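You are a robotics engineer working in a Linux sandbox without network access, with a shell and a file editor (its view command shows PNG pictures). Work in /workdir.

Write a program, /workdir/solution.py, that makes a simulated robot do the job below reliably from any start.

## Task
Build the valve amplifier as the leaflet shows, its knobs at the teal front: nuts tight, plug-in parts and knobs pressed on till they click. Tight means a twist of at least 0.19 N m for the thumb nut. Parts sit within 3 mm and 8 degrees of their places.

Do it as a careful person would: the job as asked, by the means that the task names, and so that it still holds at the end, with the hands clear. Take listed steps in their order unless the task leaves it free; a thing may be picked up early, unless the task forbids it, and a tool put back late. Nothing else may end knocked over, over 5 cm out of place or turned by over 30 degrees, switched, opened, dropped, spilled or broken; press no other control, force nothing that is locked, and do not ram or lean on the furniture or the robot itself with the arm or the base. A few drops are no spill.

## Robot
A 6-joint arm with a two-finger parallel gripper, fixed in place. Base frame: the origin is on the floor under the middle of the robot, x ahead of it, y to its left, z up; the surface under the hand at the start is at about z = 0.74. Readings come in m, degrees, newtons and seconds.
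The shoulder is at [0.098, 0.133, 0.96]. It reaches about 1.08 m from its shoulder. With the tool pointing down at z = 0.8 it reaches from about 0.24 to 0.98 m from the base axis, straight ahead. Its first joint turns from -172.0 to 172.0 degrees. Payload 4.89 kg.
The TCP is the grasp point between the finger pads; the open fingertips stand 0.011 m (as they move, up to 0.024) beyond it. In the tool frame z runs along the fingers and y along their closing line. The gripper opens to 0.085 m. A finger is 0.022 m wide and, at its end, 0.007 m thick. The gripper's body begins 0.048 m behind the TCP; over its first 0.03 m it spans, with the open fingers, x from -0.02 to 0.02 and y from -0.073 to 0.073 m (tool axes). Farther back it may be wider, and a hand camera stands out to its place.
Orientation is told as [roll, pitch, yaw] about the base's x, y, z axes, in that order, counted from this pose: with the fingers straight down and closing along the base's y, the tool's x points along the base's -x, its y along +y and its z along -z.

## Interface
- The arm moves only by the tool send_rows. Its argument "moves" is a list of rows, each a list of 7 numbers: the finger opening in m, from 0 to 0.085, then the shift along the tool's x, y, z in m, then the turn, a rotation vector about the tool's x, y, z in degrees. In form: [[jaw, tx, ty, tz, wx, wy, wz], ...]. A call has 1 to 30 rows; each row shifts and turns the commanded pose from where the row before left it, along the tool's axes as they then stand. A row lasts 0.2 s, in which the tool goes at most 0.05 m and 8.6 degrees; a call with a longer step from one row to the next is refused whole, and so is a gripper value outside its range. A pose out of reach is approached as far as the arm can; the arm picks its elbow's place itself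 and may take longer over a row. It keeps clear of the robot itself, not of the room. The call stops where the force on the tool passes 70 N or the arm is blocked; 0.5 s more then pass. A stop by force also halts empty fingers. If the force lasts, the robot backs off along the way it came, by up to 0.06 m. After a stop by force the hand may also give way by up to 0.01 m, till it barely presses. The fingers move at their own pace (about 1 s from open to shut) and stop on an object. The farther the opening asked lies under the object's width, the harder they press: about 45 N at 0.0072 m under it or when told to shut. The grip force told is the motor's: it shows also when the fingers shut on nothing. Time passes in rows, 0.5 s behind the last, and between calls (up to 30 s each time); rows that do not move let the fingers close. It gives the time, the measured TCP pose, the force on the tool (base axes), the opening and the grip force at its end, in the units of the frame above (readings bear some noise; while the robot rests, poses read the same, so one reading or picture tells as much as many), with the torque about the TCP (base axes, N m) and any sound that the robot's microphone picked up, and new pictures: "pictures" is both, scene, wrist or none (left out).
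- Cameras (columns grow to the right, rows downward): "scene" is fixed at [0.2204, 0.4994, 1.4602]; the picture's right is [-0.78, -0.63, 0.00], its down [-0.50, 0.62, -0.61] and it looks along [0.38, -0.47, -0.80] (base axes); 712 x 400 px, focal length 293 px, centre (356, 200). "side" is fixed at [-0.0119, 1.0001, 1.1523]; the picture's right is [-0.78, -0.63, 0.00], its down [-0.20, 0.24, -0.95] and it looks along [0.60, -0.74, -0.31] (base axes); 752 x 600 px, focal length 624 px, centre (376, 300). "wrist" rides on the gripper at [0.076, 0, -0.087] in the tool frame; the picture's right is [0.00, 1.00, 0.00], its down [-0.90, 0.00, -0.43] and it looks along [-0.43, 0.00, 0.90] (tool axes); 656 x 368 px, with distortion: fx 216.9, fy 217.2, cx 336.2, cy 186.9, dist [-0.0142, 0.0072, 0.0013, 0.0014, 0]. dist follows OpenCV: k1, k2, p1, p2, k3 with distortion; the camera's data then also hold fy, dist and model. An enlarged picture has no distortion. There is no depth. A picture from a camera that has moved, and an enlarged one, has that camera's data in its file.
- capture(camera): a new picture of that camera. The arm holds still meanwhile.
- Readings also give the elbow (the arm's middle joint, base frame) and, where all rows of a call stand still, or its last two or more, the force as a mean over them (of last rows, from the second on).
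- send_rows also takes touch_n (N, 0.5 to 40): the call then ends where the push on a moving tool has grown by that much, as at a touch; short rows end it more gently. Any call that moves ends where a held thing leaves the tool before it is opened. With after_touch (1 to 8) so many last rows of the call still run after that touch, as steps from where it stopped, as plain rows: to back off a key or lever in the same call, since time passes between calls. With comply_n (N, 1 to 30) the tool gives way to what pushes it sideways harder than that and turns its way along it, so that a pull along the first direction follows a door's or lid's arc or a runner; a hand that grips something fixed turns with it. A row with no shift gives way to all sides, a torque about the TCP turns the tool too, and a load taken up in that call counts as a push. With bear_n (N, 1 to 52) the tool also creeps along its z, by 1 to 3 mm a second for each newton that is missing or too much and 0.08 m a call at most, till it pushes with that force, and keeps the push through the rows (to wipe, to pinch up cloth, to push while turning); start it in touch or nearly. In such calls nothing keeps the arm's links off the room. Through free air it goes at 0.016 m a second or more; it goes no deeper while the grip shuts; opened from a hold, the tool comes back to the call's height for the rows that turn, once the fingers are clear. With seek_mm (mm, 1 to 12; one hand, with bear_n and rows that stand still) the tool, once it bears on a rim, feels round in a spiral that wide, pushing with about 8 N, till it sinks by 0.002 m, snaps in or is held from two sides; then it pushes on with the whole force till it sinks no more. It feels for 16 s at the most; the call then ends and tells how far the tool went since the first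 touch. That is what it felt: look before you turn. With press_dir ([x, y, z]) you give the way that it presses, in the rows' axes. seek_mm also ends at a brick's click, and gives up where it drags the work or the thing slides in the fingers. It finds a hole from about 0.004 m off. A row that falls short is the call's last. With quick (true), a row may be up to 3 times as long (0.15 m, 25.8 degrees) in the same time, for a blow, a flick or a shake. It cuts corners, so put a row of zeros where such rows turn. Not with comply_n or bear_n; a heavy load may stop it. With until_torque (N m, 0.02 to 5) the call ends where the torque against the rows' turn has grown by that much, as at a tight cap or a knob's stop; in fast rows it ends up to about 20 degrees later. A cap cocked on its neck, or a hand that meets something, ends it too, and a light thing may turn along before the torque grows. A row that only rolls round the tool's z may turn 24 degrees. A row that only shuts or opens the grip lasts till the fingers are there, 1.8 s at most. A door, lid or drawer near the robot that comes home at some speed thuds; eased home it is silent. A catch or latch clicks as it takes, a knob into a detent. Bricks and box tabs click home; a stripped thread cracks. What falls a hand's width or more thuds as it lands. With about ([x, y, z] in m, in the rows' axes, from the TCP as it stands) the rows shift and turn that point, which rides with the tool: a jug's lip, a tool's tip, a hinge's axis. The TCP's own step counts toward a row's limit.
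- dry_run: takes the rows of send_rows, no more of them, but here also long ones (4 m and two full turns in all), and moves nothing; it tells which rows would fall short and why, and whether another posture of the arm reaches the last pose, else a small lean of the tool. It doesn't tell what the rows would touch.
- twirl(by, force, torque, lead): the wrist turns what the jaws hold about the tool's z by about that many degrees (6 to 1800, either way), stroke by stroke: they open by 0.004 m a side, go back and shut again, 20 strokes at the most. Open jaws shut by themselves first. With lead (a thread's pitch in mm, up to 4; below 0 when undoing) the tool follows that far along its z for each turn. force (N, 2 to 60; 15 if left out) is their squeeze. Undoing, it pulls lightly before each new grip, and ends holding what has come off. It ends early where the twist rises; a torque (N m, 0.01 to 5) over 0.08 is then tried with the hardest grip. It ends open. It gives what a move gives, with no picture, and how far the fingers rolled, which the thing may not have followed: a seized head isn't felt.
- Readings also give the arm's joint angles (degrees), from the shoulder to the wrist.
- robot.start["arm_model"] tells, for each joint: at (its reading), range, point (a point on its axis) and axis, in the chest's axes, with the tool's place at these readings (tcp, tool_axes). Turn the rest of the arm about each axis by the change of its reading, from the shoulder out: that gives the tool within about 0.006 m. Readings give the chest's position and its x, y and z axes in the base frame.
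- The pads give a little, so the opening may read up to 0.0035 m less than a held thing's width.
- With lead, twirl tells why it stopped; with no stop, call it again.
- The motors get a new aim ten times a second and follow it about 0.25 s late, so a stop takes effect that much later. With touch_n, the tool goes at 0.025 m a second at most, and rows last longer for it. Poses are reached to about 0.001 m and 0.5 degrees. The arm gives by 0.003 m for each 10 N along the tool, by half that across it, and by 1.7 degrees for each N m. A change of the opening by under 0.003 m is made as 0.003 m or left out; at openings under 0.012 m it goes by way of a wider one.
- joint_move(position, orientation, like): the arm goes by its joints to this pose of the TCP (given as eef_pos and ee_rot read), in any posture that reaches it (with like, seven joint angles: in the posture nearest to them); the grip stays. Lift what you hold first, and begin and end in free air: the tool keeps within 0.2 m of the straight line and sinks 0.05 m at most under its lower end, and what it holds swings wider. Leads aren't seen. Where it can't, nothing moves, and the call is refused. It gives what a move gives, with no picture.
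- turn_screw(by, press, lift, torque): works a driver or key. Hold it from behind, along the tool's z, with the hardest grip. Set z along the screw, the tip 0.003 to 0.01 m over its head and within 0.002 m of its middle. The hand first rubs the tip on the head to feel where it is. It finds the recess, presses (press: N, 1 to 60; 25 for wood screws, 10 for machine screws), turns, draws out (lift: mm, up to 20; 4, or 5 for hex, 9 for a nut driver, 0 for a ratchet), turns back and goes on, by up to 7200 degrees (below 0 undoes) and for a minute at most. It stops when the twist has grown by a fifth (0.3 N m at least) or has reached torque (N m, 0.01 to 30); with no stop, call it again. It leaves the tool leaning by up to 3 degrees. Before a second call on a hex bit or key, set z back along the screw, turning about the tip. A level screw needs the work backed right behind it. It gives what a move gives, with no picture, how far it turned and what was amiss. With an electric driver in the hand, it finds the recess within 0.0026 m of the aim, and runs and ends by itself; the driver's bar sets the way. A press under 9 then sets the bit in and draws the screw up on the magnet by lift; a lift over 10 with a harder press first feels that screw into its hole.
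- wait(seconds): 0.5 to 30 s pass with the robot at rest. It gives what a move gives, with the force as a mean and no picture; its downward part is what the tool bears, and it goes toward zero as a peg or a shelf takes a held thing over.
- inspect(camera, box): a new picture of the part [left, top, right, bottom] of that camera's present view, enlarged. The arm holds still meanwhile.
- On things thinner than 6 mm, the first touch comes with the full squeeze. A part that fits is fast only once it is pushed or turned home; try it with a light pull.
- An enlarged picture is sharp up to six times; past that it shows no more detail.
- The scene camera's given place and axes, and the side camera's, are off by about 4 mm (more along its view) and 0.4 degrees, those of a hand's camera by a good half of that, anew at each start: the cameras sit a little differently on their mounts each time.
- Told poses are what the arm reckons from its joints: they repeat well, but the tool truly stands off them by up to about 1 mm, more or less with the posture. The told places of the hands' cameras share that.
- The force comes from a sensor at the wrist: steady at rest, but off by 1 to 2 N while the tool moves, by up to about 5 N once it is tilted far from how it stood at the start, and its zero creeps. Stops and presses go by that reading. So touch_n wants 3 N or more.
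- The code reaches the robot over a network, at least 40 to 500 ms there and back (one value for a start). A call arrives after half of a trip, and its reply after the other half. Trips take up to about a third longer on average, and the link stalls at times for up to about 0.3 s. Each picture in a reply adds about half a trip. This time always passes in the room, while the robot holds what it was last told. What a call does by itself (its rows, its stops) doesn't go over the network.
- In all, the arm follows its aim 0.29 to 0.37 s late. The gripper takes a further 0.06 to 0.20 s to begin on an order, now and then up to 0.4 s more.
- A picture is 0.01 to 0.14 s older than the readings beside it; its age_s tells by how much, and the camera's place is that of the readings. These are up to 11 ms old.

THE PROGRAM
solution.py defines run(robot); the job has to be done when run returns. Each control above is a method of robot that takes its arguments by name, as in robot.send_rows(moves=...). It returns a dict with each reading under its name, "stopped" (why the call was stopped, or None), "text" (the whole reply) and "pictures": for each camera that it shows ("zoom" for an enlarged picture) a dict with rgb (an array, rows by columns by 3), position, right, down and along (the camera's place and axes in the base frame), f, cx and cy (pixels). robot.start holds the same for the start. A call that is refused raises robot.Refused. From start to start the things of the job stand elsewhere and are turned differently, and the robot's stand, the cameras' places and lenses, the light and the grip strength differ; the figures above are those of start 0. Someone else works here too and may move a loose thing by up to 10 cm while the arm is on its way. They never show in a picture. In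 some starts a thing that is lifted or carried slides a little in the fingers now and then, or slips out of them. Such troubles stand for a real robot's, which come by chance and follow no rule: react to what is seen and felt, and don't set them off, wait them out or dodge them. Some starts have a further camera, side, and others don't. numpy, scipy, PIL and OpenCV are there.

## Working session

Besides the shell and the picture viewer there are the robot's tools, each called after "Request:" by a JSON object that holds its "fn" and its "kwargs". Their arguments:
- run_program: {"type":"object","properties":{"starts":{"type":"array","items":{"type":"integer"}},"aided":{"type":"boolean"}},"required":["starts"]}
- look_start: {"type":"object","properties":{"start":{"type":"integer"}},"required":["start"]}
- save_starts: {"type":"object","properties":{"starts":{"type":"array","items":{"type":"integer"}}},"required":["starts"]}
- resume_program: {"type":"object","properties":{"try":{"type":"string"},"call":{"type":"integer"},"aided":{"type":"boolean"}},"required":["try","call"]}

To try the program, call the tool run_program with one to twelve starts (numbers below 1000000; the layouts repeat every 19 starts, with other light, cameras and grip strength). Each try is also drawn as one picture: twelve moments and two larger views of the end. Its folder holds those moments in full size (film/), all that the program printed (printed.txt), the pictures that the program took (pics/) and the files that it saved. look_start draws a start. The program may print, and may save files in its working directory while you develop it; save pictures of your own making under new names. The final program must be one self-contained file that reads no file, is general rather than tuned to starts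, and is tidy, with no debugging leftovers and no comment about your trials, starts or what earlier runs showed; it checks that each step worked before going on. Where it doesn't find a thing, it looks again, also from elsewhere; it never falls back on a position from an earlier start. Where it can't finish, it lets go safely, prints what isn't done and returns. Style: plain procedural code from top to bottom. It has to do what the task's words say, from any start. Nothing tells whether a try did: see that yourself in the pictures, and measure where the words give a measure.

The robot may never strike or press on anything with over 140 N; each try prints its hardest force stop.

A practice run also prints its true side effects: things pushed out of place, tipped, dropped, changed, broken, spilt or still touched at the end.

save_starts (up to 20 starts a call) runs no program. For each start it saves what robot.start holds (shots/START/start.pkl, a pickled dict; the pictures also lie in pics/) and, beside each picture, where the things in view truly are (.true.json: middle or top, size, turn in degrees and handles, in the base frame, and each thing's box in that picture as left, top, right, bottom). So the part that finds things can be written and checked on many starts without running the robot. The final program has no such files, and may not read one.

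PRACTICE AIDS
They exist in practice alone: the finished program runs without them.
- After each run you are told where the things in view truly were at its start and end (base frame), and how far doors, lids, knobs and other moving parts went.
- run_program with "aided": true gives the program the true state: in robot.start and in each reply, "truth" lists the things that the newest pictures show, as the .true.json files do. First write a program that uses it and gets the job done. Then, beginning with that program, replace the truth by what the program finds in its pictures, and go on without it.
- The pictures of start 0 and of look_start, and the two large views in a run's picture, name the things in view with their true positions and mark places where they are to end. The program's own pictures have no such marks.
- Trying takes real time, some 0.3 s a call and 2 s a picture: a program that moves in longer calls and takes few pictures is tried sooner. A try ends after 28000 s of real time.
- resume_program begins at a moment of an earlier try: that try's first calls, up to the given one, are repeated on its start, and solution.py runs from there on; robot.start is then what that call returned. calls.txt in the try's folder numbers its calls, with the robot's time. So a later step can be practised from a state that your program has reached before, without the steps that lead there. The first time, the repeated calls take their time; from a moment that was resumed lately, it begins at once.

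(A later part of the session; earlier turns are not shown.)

```bash
cd /workdir; cat dev/p4_parts.py dev/p5_plan.py
```

```text
# ---------------------------------------------------------------- the kit (mm; the front is towards -y)

STUDS = [(-81, -48), (81, -48), (-81, 48), (81, 48)]
SHAFTS = [(-36, -39), (0, -39), (36, -39)]
SOCKETS = [(-25, -1), (25, -1)]
CANS = [(-50, 33), (50, 33)]
FRAMES = {'transformer': (0, 37, 42, 30), 'relay': (-65, -9, 20, 27), 'regulator': (65, -9, 16, 30)}

SHAPE = {kind: np.array(prisms) for kind, prisms in {
    'chassis': [box(0, 0, 0, 16.2, 188.3, 122.5), box(0, -63.2, 1.5, 10.5, 190, 3.2)]
               + [rod(x, y, *size) for x, y in STUDS for size in ((16.2, 22.5, 10), (22.5, 69.7, 5.7), (71, 71, 4))],
    'board': [box(0, 0, -1.7, -0.3, 179.6, 115.6)]
             + [rod(x, y, 0, 0, 8.2) for x, y in STUDS]
             + [rod(x, y, *size) for x, y in CANS for size in ((0, 5, 27.6), (5, 5, 22.8))]
             + [box(x, y, low, 5, w + rim, d + rim) for x, y, w, d in FRAMES.values() for low, rim in ((0, 5.6), (5, 0.8))]
             + [rod(x, y, *size) for x, y in SOCKETS for size in ((0, 21, 26.8), (21, 21, 23))]
             + [box(x, y, 0, 9.5, 16, 16) for x, y in SHAFTS]
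             + [rod(x, y, *size) for x, y in SHAFTS for size in ((9.5, 48.3, 6), (49.5, 49.5, 4.2))],
    'plate': [box(0, 0, -3, -0.25, 189.65, 123.8), box(0, 31.6, 0, 18, 55, 15.4), box(0, -59, 0, 0, 186, 3.2)]
             + [rod(x, y, 0, 0, size) for places, size in ((STUDS, 7.4), (SHAFTS, 9), (SOCKETS, 26)) for x, y in places],
    'capacitor': [rod(0, 0, 0, 28.1, 21.7), rod(0, 0, 18.5, 21.5, 21.95)],
    'transformer': [box(0, 0, 0.8, 27.7, 41.1, 29.1), box(0, -0.2, 28.5, 28.5, 34, 22)],
    'regulator': [box(0, 0, 0.2, 8.9, 15.6, 29.6), box(0, 0, 9, 29, 4, 28.4)]
                 + [box(0, y, 9, 29, 15.8, 1.4) for y in np.linspace(-14.2, 14.2, 8)],
    'relay': [box(0, 0, 0.3, 25.7, 19.4, 26.6)],
    'sleeve': [rod(0, 0, 0.4, 34, 15), rod(0, 0, 34, 34, 6.8)],
    'nut': [rod(0, 0, 4.2, 13.6, 24.4), rod(0, 0, 13.6, 13.6, 6.8), rod(0, 0, 0, 0, 14)],
    'knob': [rod(0, 0, 1.2, 15.4, 21), rod(0, 0, 16.6, 16.6, 18.6), rod(0, 0, 0.3, 0.3, 8.6)],
    'valve': [rod(0, 0, 17, 54, 22), rod(0, 0, 6.5, 17, 22)],
    'holder': [box(0, 0, 0.6, 21.5, 89.6, 35.6), rod(-27, 0, 21.5, 21.5, 23.3), rod(27, 0, 21.5, 21.5, 23.3)]
              + [rod(x, 0, 22, 59, 22) for x in (-27, 27)],
    'leaflet': [box(0, 153.5, -2, 0, 429, 307)],
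    'hem': [box(0, 0, 0, 12, 424, 10)],
    'rest': [box(-50, 0, 0, 15, 14, 92), box(50, 0, 0, 15, 14, 92), box(0, 0, 0, 15, 90, 18)],
}.items()}
SOLID = {kind: shape[shape[:, 4] > shape[:, 3]] for kind, shape in SHAPE.items()}
SOLID.update({kind: np.array([prism]) for kind, prism in {
    'capacitor': rod(0, 0, 0, 28.5, 22), 'transformer': box(0, 0, 0, 28, 42, 30), 'regulator': box(0, 0, 0, 29, 16, 30),
    'relay': box(0, 0, 0, 26, 20, 27), 'sleeve': rod(0, 0, 0, 34, 15), 'nut': rod(0, 0, 0, 13.6, 24.4),
    'knob': rod(0, 0, 0, 16.5, 21), 'valve': rod(0, 0, 0, 68, 22), 'holder': box(0, 0, 0, 21.5, 90, 36)}.items()})

COUNT = {'chassis': 1, 'board': 1, 'plate': 1, 'holder': 1, 'capacitor': 2, 'transformer': 1, 'regulator': 1, 'relay': 1,
         'sleeve': 4, 'nut': 4, 'knob': 3, 'valve': 2}
BIG = ('chassis', 'board', 'plate')
UPRIGHT, ON_SIDE, ON_END, UPSIDE_DOWN = (0, 0, 0), (0, 90, 0), (90, 0, 0), (180, 0, 0)
# The ways in which a part may rest, the likeliest first.
ATTITUDES = {kind: [UPRIGHT] for kind in COUNT} | {
    'capacitor': [ON_SIDE, UPRIGHT], 'transformer': [UPRIGHT, ON_SIDE], 'regulator': [ON_SIDE, UPRIGHT],
    'relay': [ON_SIDE, UPRIGHT], 'sleeve': [UPRIGHT, ON_SIDE], 'nut': [UPRIGHT, UPSIDE_DOWN, ON_SIDE],
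    'knob': [UPRIGHT, UPSIDE_DOWN, ON_SIDE], 'valve': [ON_SIDE, UPRIGHT]}
BLOCKS = ('transformer', 'regulator', 'relay')
ROUND = ('capacitor', 'sleeve', 'nut', 'knob', 'valve')

# Where a part is held: x, y and height of the fingertips, and its widths along x and y there.
GRIP = {
    'board': [(x, y, tip, 26.8, 26.8) for x, y in SOCKETS for tip in (7, 12)] + [(*SHAFTS[k], 27, 6, 6) for k in (0, 2)],
    'plate': [(0, 32, 3, 56, 16)],
    'capacitor': [(0, 0, 12, 22, 22)], 'transformer': [(0, 0, 11, 42, 30)], 'regulator': [(0, 0, 15, 16, 28.5)],
    'relay': [(0, 0, 13, 20, 27)], 'sleeve': [(0, 0, 17, 15, 15)], 'nut': [(0, 0, 3.5, 24.4, 24.4)],
    'knob': [(0, 0, 4, 21, 21)], 'valve': [(0, 0, 40, 22, 22)],
}

# The leaflet's steps: each part and its seat on the chassis.
STEPS = ([('board', 0, 0, 25)] + [('capacitor', x, y, 25) for x, y in CANS]
         + [(kind, *FRAMES[kind][:2], 25) for kind in BLOCKS]
         + [('sleeve', x, y, 25) for x, y in STUDS] + [('plate', 0, 0, 62)] + [('nut', x, y, 61) for x, y in STUDS]
         + [('valve', x, y, 25) for x, y in SOCKETS] + [('knob', x, y, 63) for x, y in SHAFTS])
CLICKING = ('capacitor', 'transformer', 'regulator', 'relay', 'valve', 'knob')
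# How high above its seat a part is brought, and below what height it has surely entered.
FITS = {'board': (62, 2.5), 'capacitor': (40, 4.3), 'transformer': (40, 4), 'regulator': (40, 4), 'relay': (40, 4),
        'sleeve': (60, 3), 'plate': (30, 2.5), 'nut': (25, 11), 'valve': (52, 8), 'knob': (30, 7)}
NUT_TORQUE = 0.26


# ---------------------------------------------------------------- keeping clear

@functools.lru_cache(500)
def outline(key):
    """Points on the edges of a shape, the middle of these and their greatest distance from it."""
    points = edges(np.frombuffer(key).reshape(-1, 7), 4 * MM)[0]
    middle = (points.min(0) + points.max(0)) / 2
    return points, middle, np.linalg.norm(points - middle, axis=1).max()


def gap(shape, T, others):
    """The least distance from a shape to the others, up to 30 mm."""
    points, middle, radius = outline(shape.tobytes())
    least, back = 30 * MM, inv(T)
    for other, U in others:
        theirs, centre, size = outline(other.tobytes())
        relative = back @ U
        if distance(shape, apply(relative, [centre]))[0] < size + least:
            mine = apply(inv(relative), points)
            mine = mine[np.linalg.norm(mine - centre, axis=1) < size + least]
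            least = min(least, distance(shape, apply(relative, theirs)).min(), distance(other, mine).min(initial=1))
    return least


def lowest(shape, T):
    """How high the lowest point of a shape is above the table."""
    return apply(T, outline(shape.tobytes())[0])[:, 2].min() - S['table']


def standing(*left_out):
    """All that stands on the table."""
    return [(SOLID[t['kind']], t['T']) for t in S['things'] if all(t is not o for o in left_out)] + S['clutter'] + S['rests']


def arm_room(T, others):
    """The room round the forearm and wrist; below zero where the pose can't be taken."""
    arm = solve_arm(T)
    if arm is None:
        return -1.0
    return min([(arm[1][:, 2] - S['table']).min()] + [distance(shape, apply(inv(U), arm[1])).min() for shape, U in others]) - 0.085


def room(T, opening, others):
    """The room round the hand and arm in a pose."""
    links = arm_room(T, others)
    if links < 0:
        return links
    hand = hand_shape(round(opening, 4))
    return min(links, lowest(hand[2:], T) - 2 * MM, gap(hand[:6], T, others), gap(hand[6:], T, others) - 4 * MM)


def moving_bodies():
    """The hand and what it holds, in the tool frame."""
    if S['held'] is None:
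        return [(hand_shape(OPEN), np.eye(4))]
    return [(hand_shape(round(S['width'], 3)), np.eye(4)), (SOLID[S['held']['kind']], S['grip'])]


def route(A, B):
    """Poses that rise from A, swing over everything and come down to B, or None."""
    bodies, others = moving_bodies(), standing(S['held'])
    near = np.linalg.norm((A - B)[:2, 3]) < 0.02 and np.linalg.norm(turn_of(inv(A) @ B)) < 10
    for height in (0.0, 0.05, 0.07, 0.1, 0.14, 0.2, 0.3)[0 if near else 1 if S['held'] else 3:]:
        ends = [raised(T, max(0, height - min(lowest(shape, T @ G) for shape, G in bodies))) for T in (A, B)]
        way = sweep(*ends)
        if way is None or any(arm_room(P, others) < -0.01 for P in way):
            continue
        checked = [P for one, other in zip([ends[0]] + way, way) for P in between(one, other, 0.02, 10)]
        if all(min(gap(shape, P @ G, others), lowest(shape, P @ G)) > (0.003 if near else 0.015) for P in checked for shape, G in bodies):
            return between(A, ends[0]) + way + between(ends[1], B)
    return None


def move(poses, jaw=None, **options):
    """Drive through the poses; it is trouble if the part in the hand is lost or something is in the way."""
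    reply = send(poses, None if S['held'] else jaw, **options)
    if S['held'] and (reply['width'] < max(S['width'] - 5 * MM, S['width'] / 3) or 'left the tool' in str(reply['stopped'])):
        thing, S['held'] = S['held'], None
        thing['T'] = S['tool'] @ S['grip']
        send([S['aim']], S['width'] + 8 * MM)
        forget(thing)
        raise Trouble(f"the {thing['kind']} slipped out of the fingers")
    if reply['stopped'] and not options:
        raise Trouble('the move was stopped: ' + reply['stopped'])
    return reply


def arrived(T):
    return np.linalg.norm((S['tool'] - T)[:3, 3]) < 4 * MM


def detour(A, B):
    """A route by way of a pose nearer to the robot, or None."""
    for radius, height in ((0.55, 0.25), (0.65, 0.3)):
        outward = heading(A[:3, 3] + B[:3, 3] - 2 * S['shoulder'])
        via = hand_pose(apply(yawed((*S['shoulder'][:2], S['table']), outward), (radius, 0, height)), outward)
        if (first := route(A, via)) and (second := route(via, B)):
            return first + second
    return None


def travel(goal, jaw=None):
    """Go to a pose over the top of things."""
    way = route(S['aim'], goal) or detour(S['aim'], goal)
    if way is None:
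        raise Trouble('there is no free way')
    move(way, jaw)
    if not arrived(goal):
        raise Trouble('the arm fell short of its aim')


def forget(thing):
    """The thing is no longer where it was thought to be."""
    S['things'] = [other for other in S['things'] if other is not thing]
    S['lost'][thing['kind']] = middle_of(thing['kind'], thing['T'])
    S['refuted'].append(thing)


# ---------------------------------------------------------------- looking

def look(point, size):
    """An enlarged wrist picture of what lies within size of a point."""
    lens = S['lens']
    local = apply(inv(S['tool'] @ S['mount'] @ S['twist']), point)
    middle = local[:2] / local[2] * lens['f'] + (lens['cx'], lens['cy'])
    frame = np.array(lens['rgb'].shape[1::-1])
    half = np.minimum(max(45, size * lens['f'] / local[2]), frame / 2)
    middle = np.clip(middle, half, frame - half)
    reply = S['robot'].inspect(camera='wrist', box=[int(v) for v in (*(middle - half), *(middle + half))])
    S['looks'] += 1
    change = inv(S['tool'] @ S['mount']) @ told_camera(reply['pictures']['zoom'])
    S['mount'] = S['mount'] @ pose(change[:3, 3] / S['looks'], turn_of(change) / S['looks'])
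    return make_view(reply['pictures']['zoom'], True)


def look_at(thing, margin=15 * MM):
    points, middle, radius = outline(SOLID[thing['kind']].tobytes())
    return look(apply(thing['T'], middle), radius + margin)


def viewpoint(point, yaw, lean, height, slant=20):
    """The hand's pose that puts the camera this high above a point, which then lies slant degrees off the tool's z."""
    T = hand_pose((0, 0, 0), yaw, lean)
    ray = T[:3, :3] @ (-np.sin(np.radians(slant)), 0, np.cos(np.radians(slant)))
    return at(T, point + ray * height / ray[2] - (T @ S['mount'])[:3, 3])


def go_to_see(point, poses, others):
    """Go to the first of the poses that can be taken and from which the point is in sight."""
    for T in poses:
        eye = (T @ S['mount'])[:3, 3]
        blocked = any(hidden(shape, apply(inv(U), point[None]), apply(inv(U), eye))[0] for shape, U in others)
        if not blocked and room(T, OPEN, standing()) > 8 * MM and (way := route(S['aim'], T)):
            move(way, OPEN)
            if arrived(T):
                return True
    return False


def views_of(thing, turns, height, margin=15 * MM):
    """Pictures of a thing with the hand turned in these ways, as far as the arm can get there."""
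    point, views = middle_of(thing['kind'], thing['T']), []
    outward = heading(point - S['shoulder'])
    for turn, lean in turns:
        poses = [viewpoint(point, outward + turn, lean, height), viewpoint(point, outward + turn / 2, 15, height + 0.04),
                 viewpoint(point, outward + turn / 6, 30, height), viewpoint(point, outward + turn / 10, 45, height)]
        if thing['seat'] is None and go_to_see(point, poses, standing(thing)) or go_to_see(point, poses, []):
            views.append(look_at(thing, margin))
    if not views:
        if thing['seat'] is None:
            forget(thing)
        raise Trouble(f"no view of the {thing['kind']} is within reach")
    return views


# ---------------------------------------------------------------- choosing grasps

def spare():
    """How much wider than a part the fingers open, and the room that they must keep from other things."""
    return (4 * MM, 0.3 * MM) if S['cramped'] else (10 * MM, 1.5 * MM)


def upright(T):
    return squared_up(T) == UPRIGHT


def squared_up(T):
    """The turn that lays a part on the face on which it lies most nearly."""
    axis = np.abs(T[2, :3]).argmax()
    return {0: (0, -90 * np.sign(T[2, 0]), 0), 1: (90 * np.sign(T[2, 1]), 0, 0), 2: UPRIGHT if T[2, 2] > 0 else UPSIDE_DOWN}[axis]


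def grasps(kind, T, leans):
    """Ways to hold a part as it lies: the hand's pose in the part's frame and the width."""
    for x, y, tip, *widths in GRIP[kind]:
        top = SOLID[kind][:, 4].max()
        if upright(T):
            angles = range(0, 360, 15 if kind in ROUND else 10 if kind == 'board' else 90)
            ways = [(yawed((0, 0, 0), a)[:3, 0], widths[a // 90 % 2]) for a in angles]
            up, point = UP, np.array([x, y, tip + 7]) * MM
        else:
            up, point = np.round(pose(turn=squared_up(T))[2, :3]), np.array([0, 0, top / 2])
            sizes = (*np.multiply(widths, MM), top)
            ways = [(sign * np.eye(3)[k], sizes[k] / MM) for k in range(3) for sign in (-1, 1) if up[k] == 0]
        shifts = [(x * MM, 0, -z * MM) for x in (0, -5, 5, -10, 10) for z in (0, 4)] if S['cramped'] else [(0, 0, 0)]
        for (closing, width), lean, shift in itertools.product(ways, leans, shifts):
            G = np.eye(4)
            G[:3, :3] = np.array([np.cross(up, closing), closing, -up]).T
            G = at(G, point) @ pose(shift, (0, lean, 0)) @ pose((0, 0, 7 * MM - fingertip(width * MM)))
            yield G, width * MM


def clear_of_floor(kind, G, width, *attitudes):
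    """Shift a grasp so that the pads stay above what the part rests on, in each attitude."""
    pads = apply(G, outline(hand_shape(round(width, 4))[:2].tobytes())[0])
    solid = outline(SOLID[kind].tobytes())[0]
    for T in attitudes:
        up = np.round(pose(turn=squared_up(T))[2, :3])
        floor = 0 if up[2] == 1 else (solid @ up).min()
        G = at(G, G[:3, 3] + up * max(0, floor + 2.5 * MM - (pads @ up).min()))
    return G


def roomy_grasps(thing, T, goal, leans):
    """The grasps with room for the hand, for a part that lies at T and is to end the same way up as the goal."""
    kind, others, (wider, least) = thing['kind'], standing(thing), spare()
    for G, width in grasps(kind, T, leans):
        G = clear_of_floor(kind, G, width, T, goal)
        if abs((goal @ G)[2, 1]) < 0.2 and (goal @ G)[2, 2] < -0.5 and solve_arm(raised(T @ G, 0.1)):
            own = gap(hand_shape(round(width + wider, 4)), T @ G, [(SOLID[kind], T)]) if kind in BIG else 1
            if own > least and (free := min(room(T @ G, width + wider, others), 2 * own)) > least:
                yield G, width, free


def turning(T):
    """How far the wrist is turned from its middle in a pose, from 0 to 1."""
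    return abs(wrap(heading(T[:3, 1]) - 90 - heading(T[:3, 3] - S['shoulder']))) / 180


def plan(thing, goals, leans):
    """The best grasp that takes a part to one of the goals, which come with a cost each: grasp, width and goal."""
    T, others, options = thing['T'], standing(thing), []
    for G, width, free in roomy_grasps(thing, T, goals[0][0], leans) if goals else []:
        effort = 12 * MM / free + 20 * width + 200 * (T @ G)[2, 3] + S['doubt'] * S['dice'].random() + 0.2 * turning(T @ G)
        options += [(cost + effort + 8 * (2 + (T @ G)[2, 2] + (goal @ G)[2, 2]) + 0.2 * turning(goal @ G), G, width, goal)
                    for goal, cost in goals]
    best, rooms = (np.inf,), {}
    for cost, G, width, goal in sorted(options, key=lambda option: option[0]):
        if cost + 0.4 > best[0]:
            break
        key = np.round(goal @ G + 1e-6, 3).tobytes(), width
        if key not in rooms:
            rooms[key] = room(goal @ G, width + 4 * MM, others) if solve_arm(raised(goal @ G, 0.09)) else -1
        if rooms[key] > 1.5 * MM and cost + 12 * MM / rooms[key] < best[0]:
            best = cost + 12 * MM / rooms[key], G, width, goal
    return best[1:] or None


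def free_poses(thing, turn, near, step=20):
    """Poses on the bare table, well within reach, in which a thing can rest turned so; each with a cost."""
    kind, others = thing['kind'], standing(thing)
    corner, bare = S['bare']
    need = 0.07 if kind in BIG else 0.04
    spots = np.argwhere(bare[::8, ::8] > need) * 8 * CELL + corner
    spots = np.c_[spots, np.full(len(spots), S['table'])]
    clear = np.min([distance(shape, apply(inv(U), spots + 0.01 * UP)) for shape, U in others], 0)
    radius = np.linalg.norm((spots - S['shoulder'])[:, :2], axis=1)
    costs = 4 * np.linalg.norm(spots - near, axis=1) + 0.04 / np.clip(clear - need + 0.02, 0.01, 0.08) + 3 * np.abs(radius - 0.6)
    rest, rim = resting(kind, turn), outline(SOLID[kind][:1].tobytes())[0]
    goals, taken = [], []
    for k in np.argsort(costs):
        if clear[k] > need and 0.36 < radius[k] < 0.86 and all(np.linalg.norm(spots[k] - spot) > 0.06 for spot in taken):
            poses = [yawed(spots[k], yaw) @ rest for yaw in range(0, 360, step)]
            if kind in BIG:
                on_table = lambda T: ndimage.map_coordinates(bare, ((apply(T, rim)[:, :2] - corner) / CELL).T, order=0).min() > 0
                poses = [T for T in poses if on_table(T) and gap(SOLID[kind], T, others) > 8 * MM]
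            cost = costs[k] + S['doubt'] * S['dice'].random()
            goals += [(T, cost) for T in poses]
            taken += [spots[k]] if poses else []
        if len(taken) == 12:
            break
    return goals


def next_move(thing, seat):
    """Grasp, width, goal and whether that is the seat; if not, it is a pose on the table that brings the part nearer to it."""
    kind, T = thing['kind'], thing['T']
    slight, tipping = (-15, 15, -23, 23, -30, 30), (-55, -45, -35, 35, 45, 55)
    any_lean = (0, *slight, -37, 37, -45, 45)
    on_table = lambda turn, step=20: free_poses(thing, turn, (T[:3, 3] + seat[:3, 3]) / 2, step)
    if upright(T):
        turns = range(0, 360, 15) if kind in ROUND else (0, 180) if kind == 'regulator' else (0,)
        seats = [(seat @ yawed((0, 0, 0), turn), 0) for turn in turns]
        seats = seats if kind in BIG or T[2, 2] > 0.985 else []
        direct = plan(thing, seats, (0, *slight) if kind in BIG else (0,))
        aside = None if direct else plan(thing, on_table(UPRIGHT), any_lean)
        direct = direct or (None if aside else plan(thing, seats, any_lean))
    elif squared_up(T) == UPSIDE_DOWN:
        direct, aside = None, (plan(thing, on_table(ON_SIDE), tipping) or plan(thing, on_table(ON_END), tipping)
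                               or plan(thing, on_table(UPSIDE_DOWN), any_lean))
    else:
        direct, aside = None, plan(thing, on_table(UPRIGHT), tipping)
        if not aside:
            inward = [(goal, cost) for goal, cost in on_table(squared_up(T), 30) if goal[:3, 2] @ unit(S['shoulder'] - goal[:3, 3]) > 0]
            aside = plan(thing, [(goal, cost) for goal, cost in inward if any(
                free > 6 * MM for _, _, free in roomy_grasps(thing, goal, seat, (-45, 45)))], any_lean)
    return (*direct, True) if direct else (*aside, False) if aside else None
```

```bash
cd /workdir; cat dev/p6_find.py
```

```text
# ---------------------------------------------------------------- colours

# Ranges of hue (degrees), saturation and brightness (the table's is 1).
COLOURS = {
    'table': (192, 218, 0.22, 0.5, 0.35, 9), 'tape': (42, 70, 0.13, 0.4, 0.9, 9), 'green': (85, 165, 0.1, 1, 0.1, 9),
    'teal': (160, 188, 0.4, 1, 0.15, 9), 'navy': (208, 240, 0.5, 1, 0.15, 9), 'yellow': (38, 65, 0.4, 1, 0.2, 9),
    'orange': (10, 35, 0.5, 1, 0.3, 9), 'wood': (22, 42, 0.25, 0.6, 0.4, 9), 'red': (330, 370, 0.25, 1, 0.05, 9),
    'dark': (0, 360, 0, 1, 0, 0.42), 'grey': (0, 360, 0, 0.2, 0.2, 9), 'metal': (0, 360, 0, 0.2, 0.42, 9),
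    'dull': (0, 360, 0, 0.2, 0.2, 1.15), 'paper': (0, 90, 0, 0.35, 0.7, 9), 'bright': (0, 360, 0, 1, 1.15, 9),
}
# The colours of which a part always shows some, and its further colours.
PAINT = {
    'chassis': ('grey', ''), 'board': ('green', ''), 'plate': ('dark', ''), 'holder': ('wood', 'dull'), 'hem': ('grey', 'tape'),
    'capacitor': ('yellow', 'metal bright'), 'transformer': ('navy paper', 'metal'), 'regulator': ('red', 'dark'),
    'relay': ('orange', ''), 'sleeve': ('metal', 'dark'), 'nut': ('yellow', 'bright dark'), 'knob': ('grey', 'dark'),
    'valve': ('metal', 'dark'),
}
# A colour that the part must show, and where: this tells its ends or its front and back apart.
MARKS = {kind: (colour, np.array(prisms)) for kind, (colour, prisms) in {
    'chassis': ('teal', [box(0, -63.4, 10.6, 10.6, 180, 0.4), box(0, -64.8, 4, 8, 180, 0.4)]),
    'board': ('navy', [box(x, y, 9.6, 9.6, 12, 12) for x, y in SHAFTS]),
    'plate': ('teal', [box(0, -59, 0, 0, 180, 0.5)]),
    'capacitor': ('dark', [rod(0, 0, 20, 20, 22.2)]),
    'transformer': ('paper metal', [box(0, 0, 28.5, 28.5, 30, 19)]),
    'regulator': ('red', [box(0, 0, 13, 26, 15.9, 29.9), box(0, 0, 20, 29.1, 3, 29.9)]),
    'valve': ('dark', [rod(0, 0, 1, 5, 12)]),
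}.items()}


def table_colour(rgb):
    """The median of a picture's table-blue pixels, or None if it shows few."""
    red, green, blue = rgb[::3, ::3].reshape(-1, 3).T + 3.0
    table = (blue > 1.28 * red) & (blue < 2.3 * red) & (blue > 1.04 * green) & (green > 1.12 * red)
    return np.median(np.c_[red, green, blue][table], 0) if table.mean() > 0.04 else None


def coloured(view, names):
    """Which pixels have one of the named colours. The table serves as the colour chart."""
    if 'hsv' not in view:
        table = table_colour(view['rgb'])
        S['tint'] = S['tint'] if table is None else table
        view['hsv'] = cv2.cvtColor(np.float32((view['smooth'] ** 2 - 7) * (0.638, 0.844, 1) / S['tint']), cv2.COLOR_RGB2HSV)
    hue, saturation, value = np.moveaxis(view['hsv'], 2, 0)
    for name in set(names.split()) - set(view):
        h0, h1, s0, s1, v0, v1 = COLOURS[name]
        view[name] = ((hue - h0) % 360 <= h1 - h0) & (saturation >= s0) & (saturation <= s1) & (value >= v0) & (value < v1)
    return np.float32(np.any([view[name] for name in names.split()], 0))


def colours_of(kind, ground):
    """The colours that tell a part from this ground."""
    return ' '.join(name for name in ' '.join(PAINT[kind]).split() if name not in ground.split())


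def share_of(names, points, views, others=()):
    """The share of the points that show these colours, where they are in sight."""
    shown = []
    for view in views:
        seen = points[in_sight(view, points, others)]
        shown += list(sample(coloured(view, names), project(view, seen)[0])) if len(seen) else []
    return np.sum(shown) / (len(shown) + 5)


def mark_seen(kind, T, views):
    """How much of a part's mark shows where this pose puts it."""
    colour, prisms = MARKS[kind]
    return share_of(colour, apply(T, edges(prisms, MM)[0]), views, [(SHAPE[kind] - np.array([0, 0, 0, -1, 1, 1, 1]) * 0.8 * MM, T)])


def paint_seen(kind, T, views, others=()):
    """How surely a part's main colour shows where this pose puts it, from 0 to 1."""
    points, middle, _ = outline(SOLID[kind][:1].tobytes())
    points = np.vstack([middle + k * (points - middle) for k in (0.4, 0.85)])
    return min(1, 3 * share_of(PAINT[kind][0], apply(T, points), views, others))


# ---------------------------------------------------------------- finding things

CELL = 2 * MM


def unhidden(view, others):
    """Which pixels show neither the hand nor one of the others."""
    rows, columns = view['rgb'].shape[:2]
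    if 'open' not in view:
        pixels = np.mgrid[4:columns - 3:8, 4:rows - 3:8].T
        free = in_sight(view, locate(view, pixels, S['table']).reshape(-1, 3), border=0).reshape(pixels.shape[:2])
        view['open'] = cv2.resize(cv2.erode(np.float32(free), None), (columns, rows), interpolation=cv2.INTER_NEAREST)
    mask = view['open'].copy()
    for shape, T in others:
        pixels, depth = project(view, apply(T, outline(shape.tobytes())[0]))
        if (depth > 0.03).any():
            hull = cv2.convexHull(np.int32(pixels[depth > 0.03]))
            cv2.polylines(cv2.fillConvexPoly(mask, hull, 0), [hull], True, 0, 7)
    return mask


def from_above(views, paints, corner, cells, height, others=()):
    """Maps of a level plane: for each paint the share of the views that show it there, and last how many see it."""
    maps = np.zeros((len(paints) + 1, cells, cells), np.float32)
    plane = np.array([[0, CELL, corner[0]], [CELL, 0, corner[1]], [0, 0, height], [0, 0, 1]])
    for view in views:
        mask = unhidden(view, others)
        lens = np.array([[view['f'], 0, view['centre'][0]], [0, view['f'], view['centre'][1]], [0, 0, 1]])
        for total, image in zip(maps, [coloured(view, names) * mask for names in paints] + [mask]):
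            total += cv2.warpPerspective(image, lens @ (inv(camera_of(view)) @ plane)[:3], (cells, cells),
                                         flags=cv2.WARP_INVERSE_MAP | cv2.INTER_LINEAR)
    return [*(maps[:-1] / np.maximum(maps[-1], 0.5)), maps[-1]]


def resting(kind, turn):
    """A part's pose when it rests on the origin, turned so."""
    T = pose(turn=turn)
    points = apply(T, outline(SOLID[kind].tobytes())[0])
    return at(T, -np.r_[(points.min(0) + points.max(0))[:2] / 2, points[:, 2].min()])


def candidates(kind, turn, views, centre, half, floor, most, others=(), ground='table tape'):
    """Poses in which a part's colours and outline stand out from the ground in the views, each with a score."""
    rest = resting(kind, turn)
    body = SOLID[kind][:1]
    top = apply(rest, outline(body.tobytes())[0])[:, 2].max()
    level = top / 2 + 2 * MM if kind in ROUND and not abs(rest[2, 2]) > 0.9 else top - 0.5 * MM
    corner, cells = np.asarray(centre[:2]) - half, int(2 * half / CELL)
    own, bare = from_above(views, (colours_of(kind, ground), ground), corner, cells, floor + level, others)[:2]
    reach = int(outline(body.tobytes())[2] / CELL) + 6
    grid = np.mgrid[-reach:reach + 1, -reach:reach + 1].reshape(2, -1).T * CELL
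    yaws = [0] if kind in ROUND and abs(rest[2, 2]) > 0.9 else range(0, 180, 5 if reach > 25 else 15)
    mean = lambda image, mask: cv2.filter2D(image, -1, np.float32(mask / mask.sum()), borderType=cv2.BORDER_CONSTANT)
    scores = []
    for yaw in yaws:
        points = apply(inv(yawed((0, 0, 0), yaw) @ rest), np.c_[grid, np.full(len(grid), level)])
        outside = distance(body, points).reshape(2 * reach + 1, -1)
        scores.append(mean(own, outside < 0) + mean(0.5 * (bare - own), (outside > 2 * MM) & (outside < 8 * MM)) - 0.5)
    best = np.max(scores, 0)
    peaks = np.argwhere((best == ndimage.maximum_filter(best, 9)) & (best > 0.2))
    peaks = sorted(peaks, key=lambda p: -best[tuple(p)])[:most]
    return [(best[i, j], yawed((*(corner + CELL * np.array([i, j])), floor), yaws[np.argmax([s[i, j] for s in scores])]) @ rest)
            for i, j in peaks]


def middle_of(kind, T):
    return apply(T, outline(SOLID[kind].tobytes())[1])


def flips(kind, T):
    """The poses that have about the same outline."""
    rim, middle, _ = outline(SOLID[kind][:1].tobytes())
    turns = ([(0, 0, 180)] if kind in BIG else [(90, 0, 0), (180, 0, 0), (270, 0, 0)] if kind in BLOCKS
             else [] if kind in ('sleeve', 'holder') or kind == 'knob' and abs(T[2, 2]) < 0.5 else [(180, 0, 0)])
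    poses = [T @ pose(middle) @ pose(turn=turn) @ pose(-middle) for turn in turns]
    poses = [T] + [raised(U, 0 if kind in BIG else apply(T, rim)[:, 2].min() - apply(U, rim)[:, 2].min()) for U in poses]
    return [U for U in poses if kind != 'valve' or U[2, 2] > -0.5]


def settle(kind, T, views, reach=4 * MM, others=(), either_way=True, close=False):
    """Fit a resting part to the views. Gives the pose and a score."""
    on_table = lowest(SOLID[kind], T) < 2 * MM and np.abs(T[2, :3]).max() > 0.9995
    level = kind not in ('board', 'plate') and (on_table or close and len(views) == 1)
    slack = (reach / MM, reach / MM, 0, 0, 0, 8) if level else (reach / MM, reach / MM, 4, 3, 3, 5)
    results = []
    for start in flips(kind, T) if either_way else [T]:
        fits = [fit(SHAPE[kind], start, views, slack, reach, others)]
        if close and kind not in BIG:
            fits.append(fit(SHAPE[kind], slide_onto_edges(SHAPE[kind], start, views, 6 * MM, others), views, slack, MM, others))
        fitted, score = max(fits, key=lambda result: result[1])
        results.append((score + (0.4 * mark_seen(kind, fitted, views) if kind in MARKS else 0), fitted, score))
    return max(results, key=lambda result: result[0])[1:]


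def outline_misfit(kind, centres, turns, views, paint):
    """For many poses of a part's body at once, how badly its outline meets that of its colours in the views."""
    _, middle, radius = outline(SOLID[kind][:1].tobytes())
    points = centres[:, None] + (edges(SOLID[kind][:1], radius / 2)[0] - middle) @ turns.as_matrix().transpose(0, 2, 1)
    misfit = np.maximum(0, S['table'] - points[..., 2].min(1)) / radius
    compass = np.array([yawed((0, 0, 0), angle)[:2, 0] for angle in range(0, 360, 30)])
    for view in views:
        pixels, depth = project(view, points)
        size = radius * view['f'] / depth.mean()
        if (kind, paint) not in view:
            own = cv2.morphologyEx(np.uint8(coloured(view, paint)), cv2.MORPH_CLOSE, np.ones((int(size / 4) + 1,) * 2))
            view[kind, paint] = cv2.distanceTransform(1 - own, cv2.DIST_L2, 5) - cv2.distanceTransform(own, cv2.DIST_L2, 5)
        outside = np.clip(sample(view[kind, paint], pixels) / size, -0.3, 0.3)
        misfit += np.maximum(outside, 0).mean(1) + np.abs(np.take_along_axis(outside, (pixels @ compass.T).argmax(1), 1)).mean(1)
    return misfit


def settle_askew(kind, T, views, others=(), climbers=40, steps=24):
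    """Fit a part that may lie at any slant near this pose: first to its colours by a random search, then to the edges."""
    _, middle, radius = outline(SOLID[kind][:1].tobytes())
    dice, spread = S['dice'], 0.25 if kind in BIG else 1
    paint = colours_of(kind, PAINT[top_deck()['kind']][0] if mounted() else '')
    centres = apply(T, middle) + dice.uniform(0, 0.6 * radius, (climbers, 1)) * UP
    turns = Rotation.from_rotvec(dice.normal(0, spread, (climbers, 3))) * Rotation.from_matrix(T[:3, :3])
    for size in np.geomspace(0.25, 0.015, 30):
        noise = dice.normal(0, size, (climbers * steps, 6)) * (np.arange(climbers * steps) % steps > 0)[:, None]
        parents = np.repeat(np.arange(climbers), steps)
        centres, turns = centres[parents] + 0.6 * radius * noise[:, :3], Rotation.from_rotvec(noise[:, 3:]) * turns[parents]
        misfit = outline_misfit(kind, centres, turns, views, paint).reshape(climbers, steps)
        best = (np.arange(climbers) * steps + misfit.argmin(1))[np.argsort(misfit.min(1))]
        centres, turns = centres[best], turns[best]
    starts = [pose(centre, turn) @ pose(-middle) for centre, turn in zip(centres[:24:2], turns.as_rotvec(degrees=True)[:24:2])]
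    return max((settle(kind, start, views, 6 * MM if kind in BIG else 2 * MM, others) for start in starts), key=lambda result: result[1])


def showing(views, point, most=3):
    """The views that show a point best."""
    good = [view for view in views if in_sight(view, point[None], border=20)[0]]
    return sorted(good, key=lambda view: np.linalg.norm(camera_of(view)[:3, 3] - point) / view['f'])[:most]


def overlaps(kind, T, others):
    points = np.vstack([middle_of(kind, T), (apply(T, outline(SOLID[kind][:1].tobytes())[0][::7]) + middle_of(kind, T)) / 2])
    return any(distance(shape, apply(inv(U), points)).min() < 0 for shape, U in others)


def missing(kind):
    return COUNT[kind] - sum(thing['kind'] == kind for thing in S['things'])


def doubted(kind, T):
    """How often a part of this kind was looked for in vain in this pose."""
    return sum(old['kind'] == kind and np.abs(np.abs(old['T'][2, :3]) - np.abs(T[2, :3])).max() < 0.3
               and np.linalg.norm(middle_of(kind, old['T']) - middle_of(kind, T)) < 10 * MM for old in S['refuted'])


def merit_of(kind, T, views, score):
    """A score, less for a pose in which the part's colour is wanting or in which it was looked for in vain."""
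    return score - 0.4 * (1 - paint_seen(kind, T, views, standing() if kind not in BIG else ())) - 0.15 * doubted(kind, T)


def likely_poses(kind, turns, views, centre, half, floor, others, ground='table tape'):
    """Where the views may show a part of this kind: merits and poses."""
    found = []
    for turn in turns:
        for match, T in candidates(kind, turn, views, centre, half, S['table'] + floor, COUNT[kind] + 6, others, ground):
            near = showing(views, middle_of(kind, T))
            if near and not overlaps(kind, T, others):
                T, score = settle(kind, T, near, 6 * MM if kind in BIG else 4 * MM, either_way=kind in MARKS or kind == 'relay')
                found.append((merit_of(kind, T, near, score + 0.6 * match) - 0.3 * np.linalg.norm((T[:3, 3] - centre)[:2]), kind, T))
    return sorted(found, key=lambda item: -item[0])


def poses_on_assembly(kind, views):
    """Where the views may show a part that has fallen on the assembly or on to its own seat: merits and poses."""
    deck, seat, found = top_deck(), S['chassis'] @ S['seat'], []
    floor = deck['seat'][2, 3] + SOLID[deck['kind']][0, 4]
    fittings = [(prism[None], thing['T']) for thing in mounted() for prism in SOLID[thing['kind']]
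                if prism[4] + thing['seat'][2, 3] > floor + 6 * MM]
    if kind not in BIG:
        found = [item for item in likely_poses(kind, ATTITUDES[kind], views, deck['T'][:3, 3], 0.12, floor, fittings, PAINT[deck['kind']][0])
                 if np.all(np.abs(apply(inv(deck['T']), middle_of(kind, item[2]))[:2]) < SOLID[deck['kind']][0, 5:])]
    for height in range(2, FITS[kind][0] - 10, 9):
        T, score = settle(kind, raised(seat, height * MM), showing(views, seat[:3, 3]), 2 * MM, standing(), either_way=False)
        found.append((merit_of(kind, T, views, score + 0.4), kind, T))
    log('on assembly', [(item[0], inv(seat) @ item[2]) for item in sorted(found, key=lambda item: -item[0])[:3]])
    return found


def poses_askew(kind, found, views):
    """Where the views may show a part at a slant, near the likeliest of these poses: merits and poses."""
    askew, tried = [], []
    for _, _, T in sorted(found, key=lambda item: -item[0]):
        near = showing(views, middle_of(kind, T), 4)
        if len(tried) < 3 and near and not overlaps(kind, T, tried):
            tried.append((SOLID[kind], T))
            T, score = settle_askew(kind, T, near)
            if kind in BIG or not overlaps(kind, T, [(SOLID[thing['kind']], thing['T']) for thing in S['things']]):
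                askew.append((merit_of(kind, T, near, score + 0.3), kind, T))
    log('askew', [(item[0], item[2]) for item in askew])
    return askew


def search(kinds, views, centre, half, attitudes=3):
    """Look in the views for the missing parts of these kinds and add the likeliest to the things."""
    found, taken = [], [(SOLID[thing['kind']], thing['T']) for thing in S['things'] if thing['kind'] == 'valve']
    for kind in filter(missing, kinds):
        floor = 12 * MM if kind in ('board', 'plate') else 0
        others = [(SOLID[thing['kind']], thing['T']) for thing in S['things'] if thing['kind'] in BIG] if kind in BIG else standing()
        poses = likely_poses(kind, ATTITUDES[kind][:attitudes], views, centre, half, floor, others)
        poses += poses_in_holder(views) if kind == 'valve' else []
        if mounted() and kind == S['kind']:
            poses += poses_on_assembly(kind, views)
            poses += poses_askew(kind, poses, views) if sum(merit > 1.2 for merit, _, _ in poses) < missing(kind) else []
        found += poses
    log('ranked', sorted(found, key=lambda item: -item[0])) if 'robot' not in S else None
    for merit, kind, T in sorted(found, key=lambda item: -item[0]):
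        if missing(kind) > 0 and merit > 0.7 and not overlaps(kind, T, taken):
            taken.append((SOLID[kind], T))
            S['things'].append({'kind': kind, 'T': T, 'seat': None, 'known': attitudes == 1 and kind in ('sleeve', 'nut', 'knob', 'valve')})
            log('found', kind, merit, T)


def poses_in_holder(views):
    """Where the views may show a valve in its holder: merits and poses."""
    places = [thing['T'] @ pose((x * MM, 0, 5 * MM)) for thing in S['things'] if thing['kind'] == 'holder' for x in (-27, 27)]
    found = [(fit(SHAPE['valve'], T, showing(views, T[:3, 3]), (1, 1, 0, 0, 0, 0), 2 * MM, standing())[1], T) for T in places]
    log('in holder', [score for score, _ in found])
    return [(merit_of('valve', T, views, score + (0.5 if mounted() else 1)), 'valve', T) for score, T in found]


def find_leaflet(views, centre):
    """The leaflet as an obstacle. It leans away from the parts and is found by its lower edge."""
    fits = []
    sheet = np.c_[np.mgrid[-0.2:0.2:0.02, 0.01:0.2:0.02].reshape(2, -1).T, np.zeros(200)]
    for match, T in candidates('hem', UPRIGHT, views, centre, 0.6, S['table'], 30, ground='table'):
        T = yawed(T[:3, 3], heading(T[:3, 0]) + (180 if apply(inv(T), centre)[1] > 0 else 0)) @ pose((0, -9 * MM, 0), (60, 0, 0))
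        paper, table, ink = (share_of(names, apply(T, sheet), views) for names in ('grey tape', 'table', 'green'))
        if paper - 3 * table > 0.3 and ink > 0.02:
            T, score = fit(SHAPE['leaflet'], T, showing(views, T[:3, 3], 4), (15, 15, 0, 0, 0, 2), 12 * MM)
            fits.append((match + score + paper - 3 * table - 2 * np.linalg.norm(T[:3, 3] - centre), T))
    return [(SOLID['leaflet'], T) for _, T in sorted(fits, key=lambda item: -item[0])[:1]]


def map_table(views, centre, half=0.6):
    """Note where the table is bare, and what else than the kit stands on it."""
    corner, cells = centre[:2] - half, int(2 * half / CELL)
    bare = from_above(views, ['table'], corner, cells, S['table'])[0] > 0.3
    S['bare'] = corner, ndimage.distance_transform_edt(bare) * CELL
    share, count = from_above(views, ['table tape'], corner, cells, S['table'] + 8 * MM, standing())
    blobs, number = ndimage.label(ndimage.binary_opening((share < 0.2) & (count > 0.5), iterations=2))
    for label, (rows, columns) in enumerate(ndimage.find_objects(blobs), 1):
        blob = blobs[rows, columns] == label
        if 120 * MM ** 2 < blob.sum() * CELL ** 2 < 0.012:
            height = 20 if ndimage.distance_transform_edt(np.pad(blob, 1)).max() * CELL < 14 * MM else 70
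            strips = [box(2 * row + 2, run.start + run.stop - 1, 0, height, 6, 2 * (run.stop - run.start))
                      for row in range(0, len(blob), 3) for run, in ndimage.find_objects(ndimage.label(blob[row:row + 3].any(0))[0])]
            S['clutter'].append((np.array(strips), pose((*(corner + CELL * np.array([rows.start, columns.start])), S['table']))))
```

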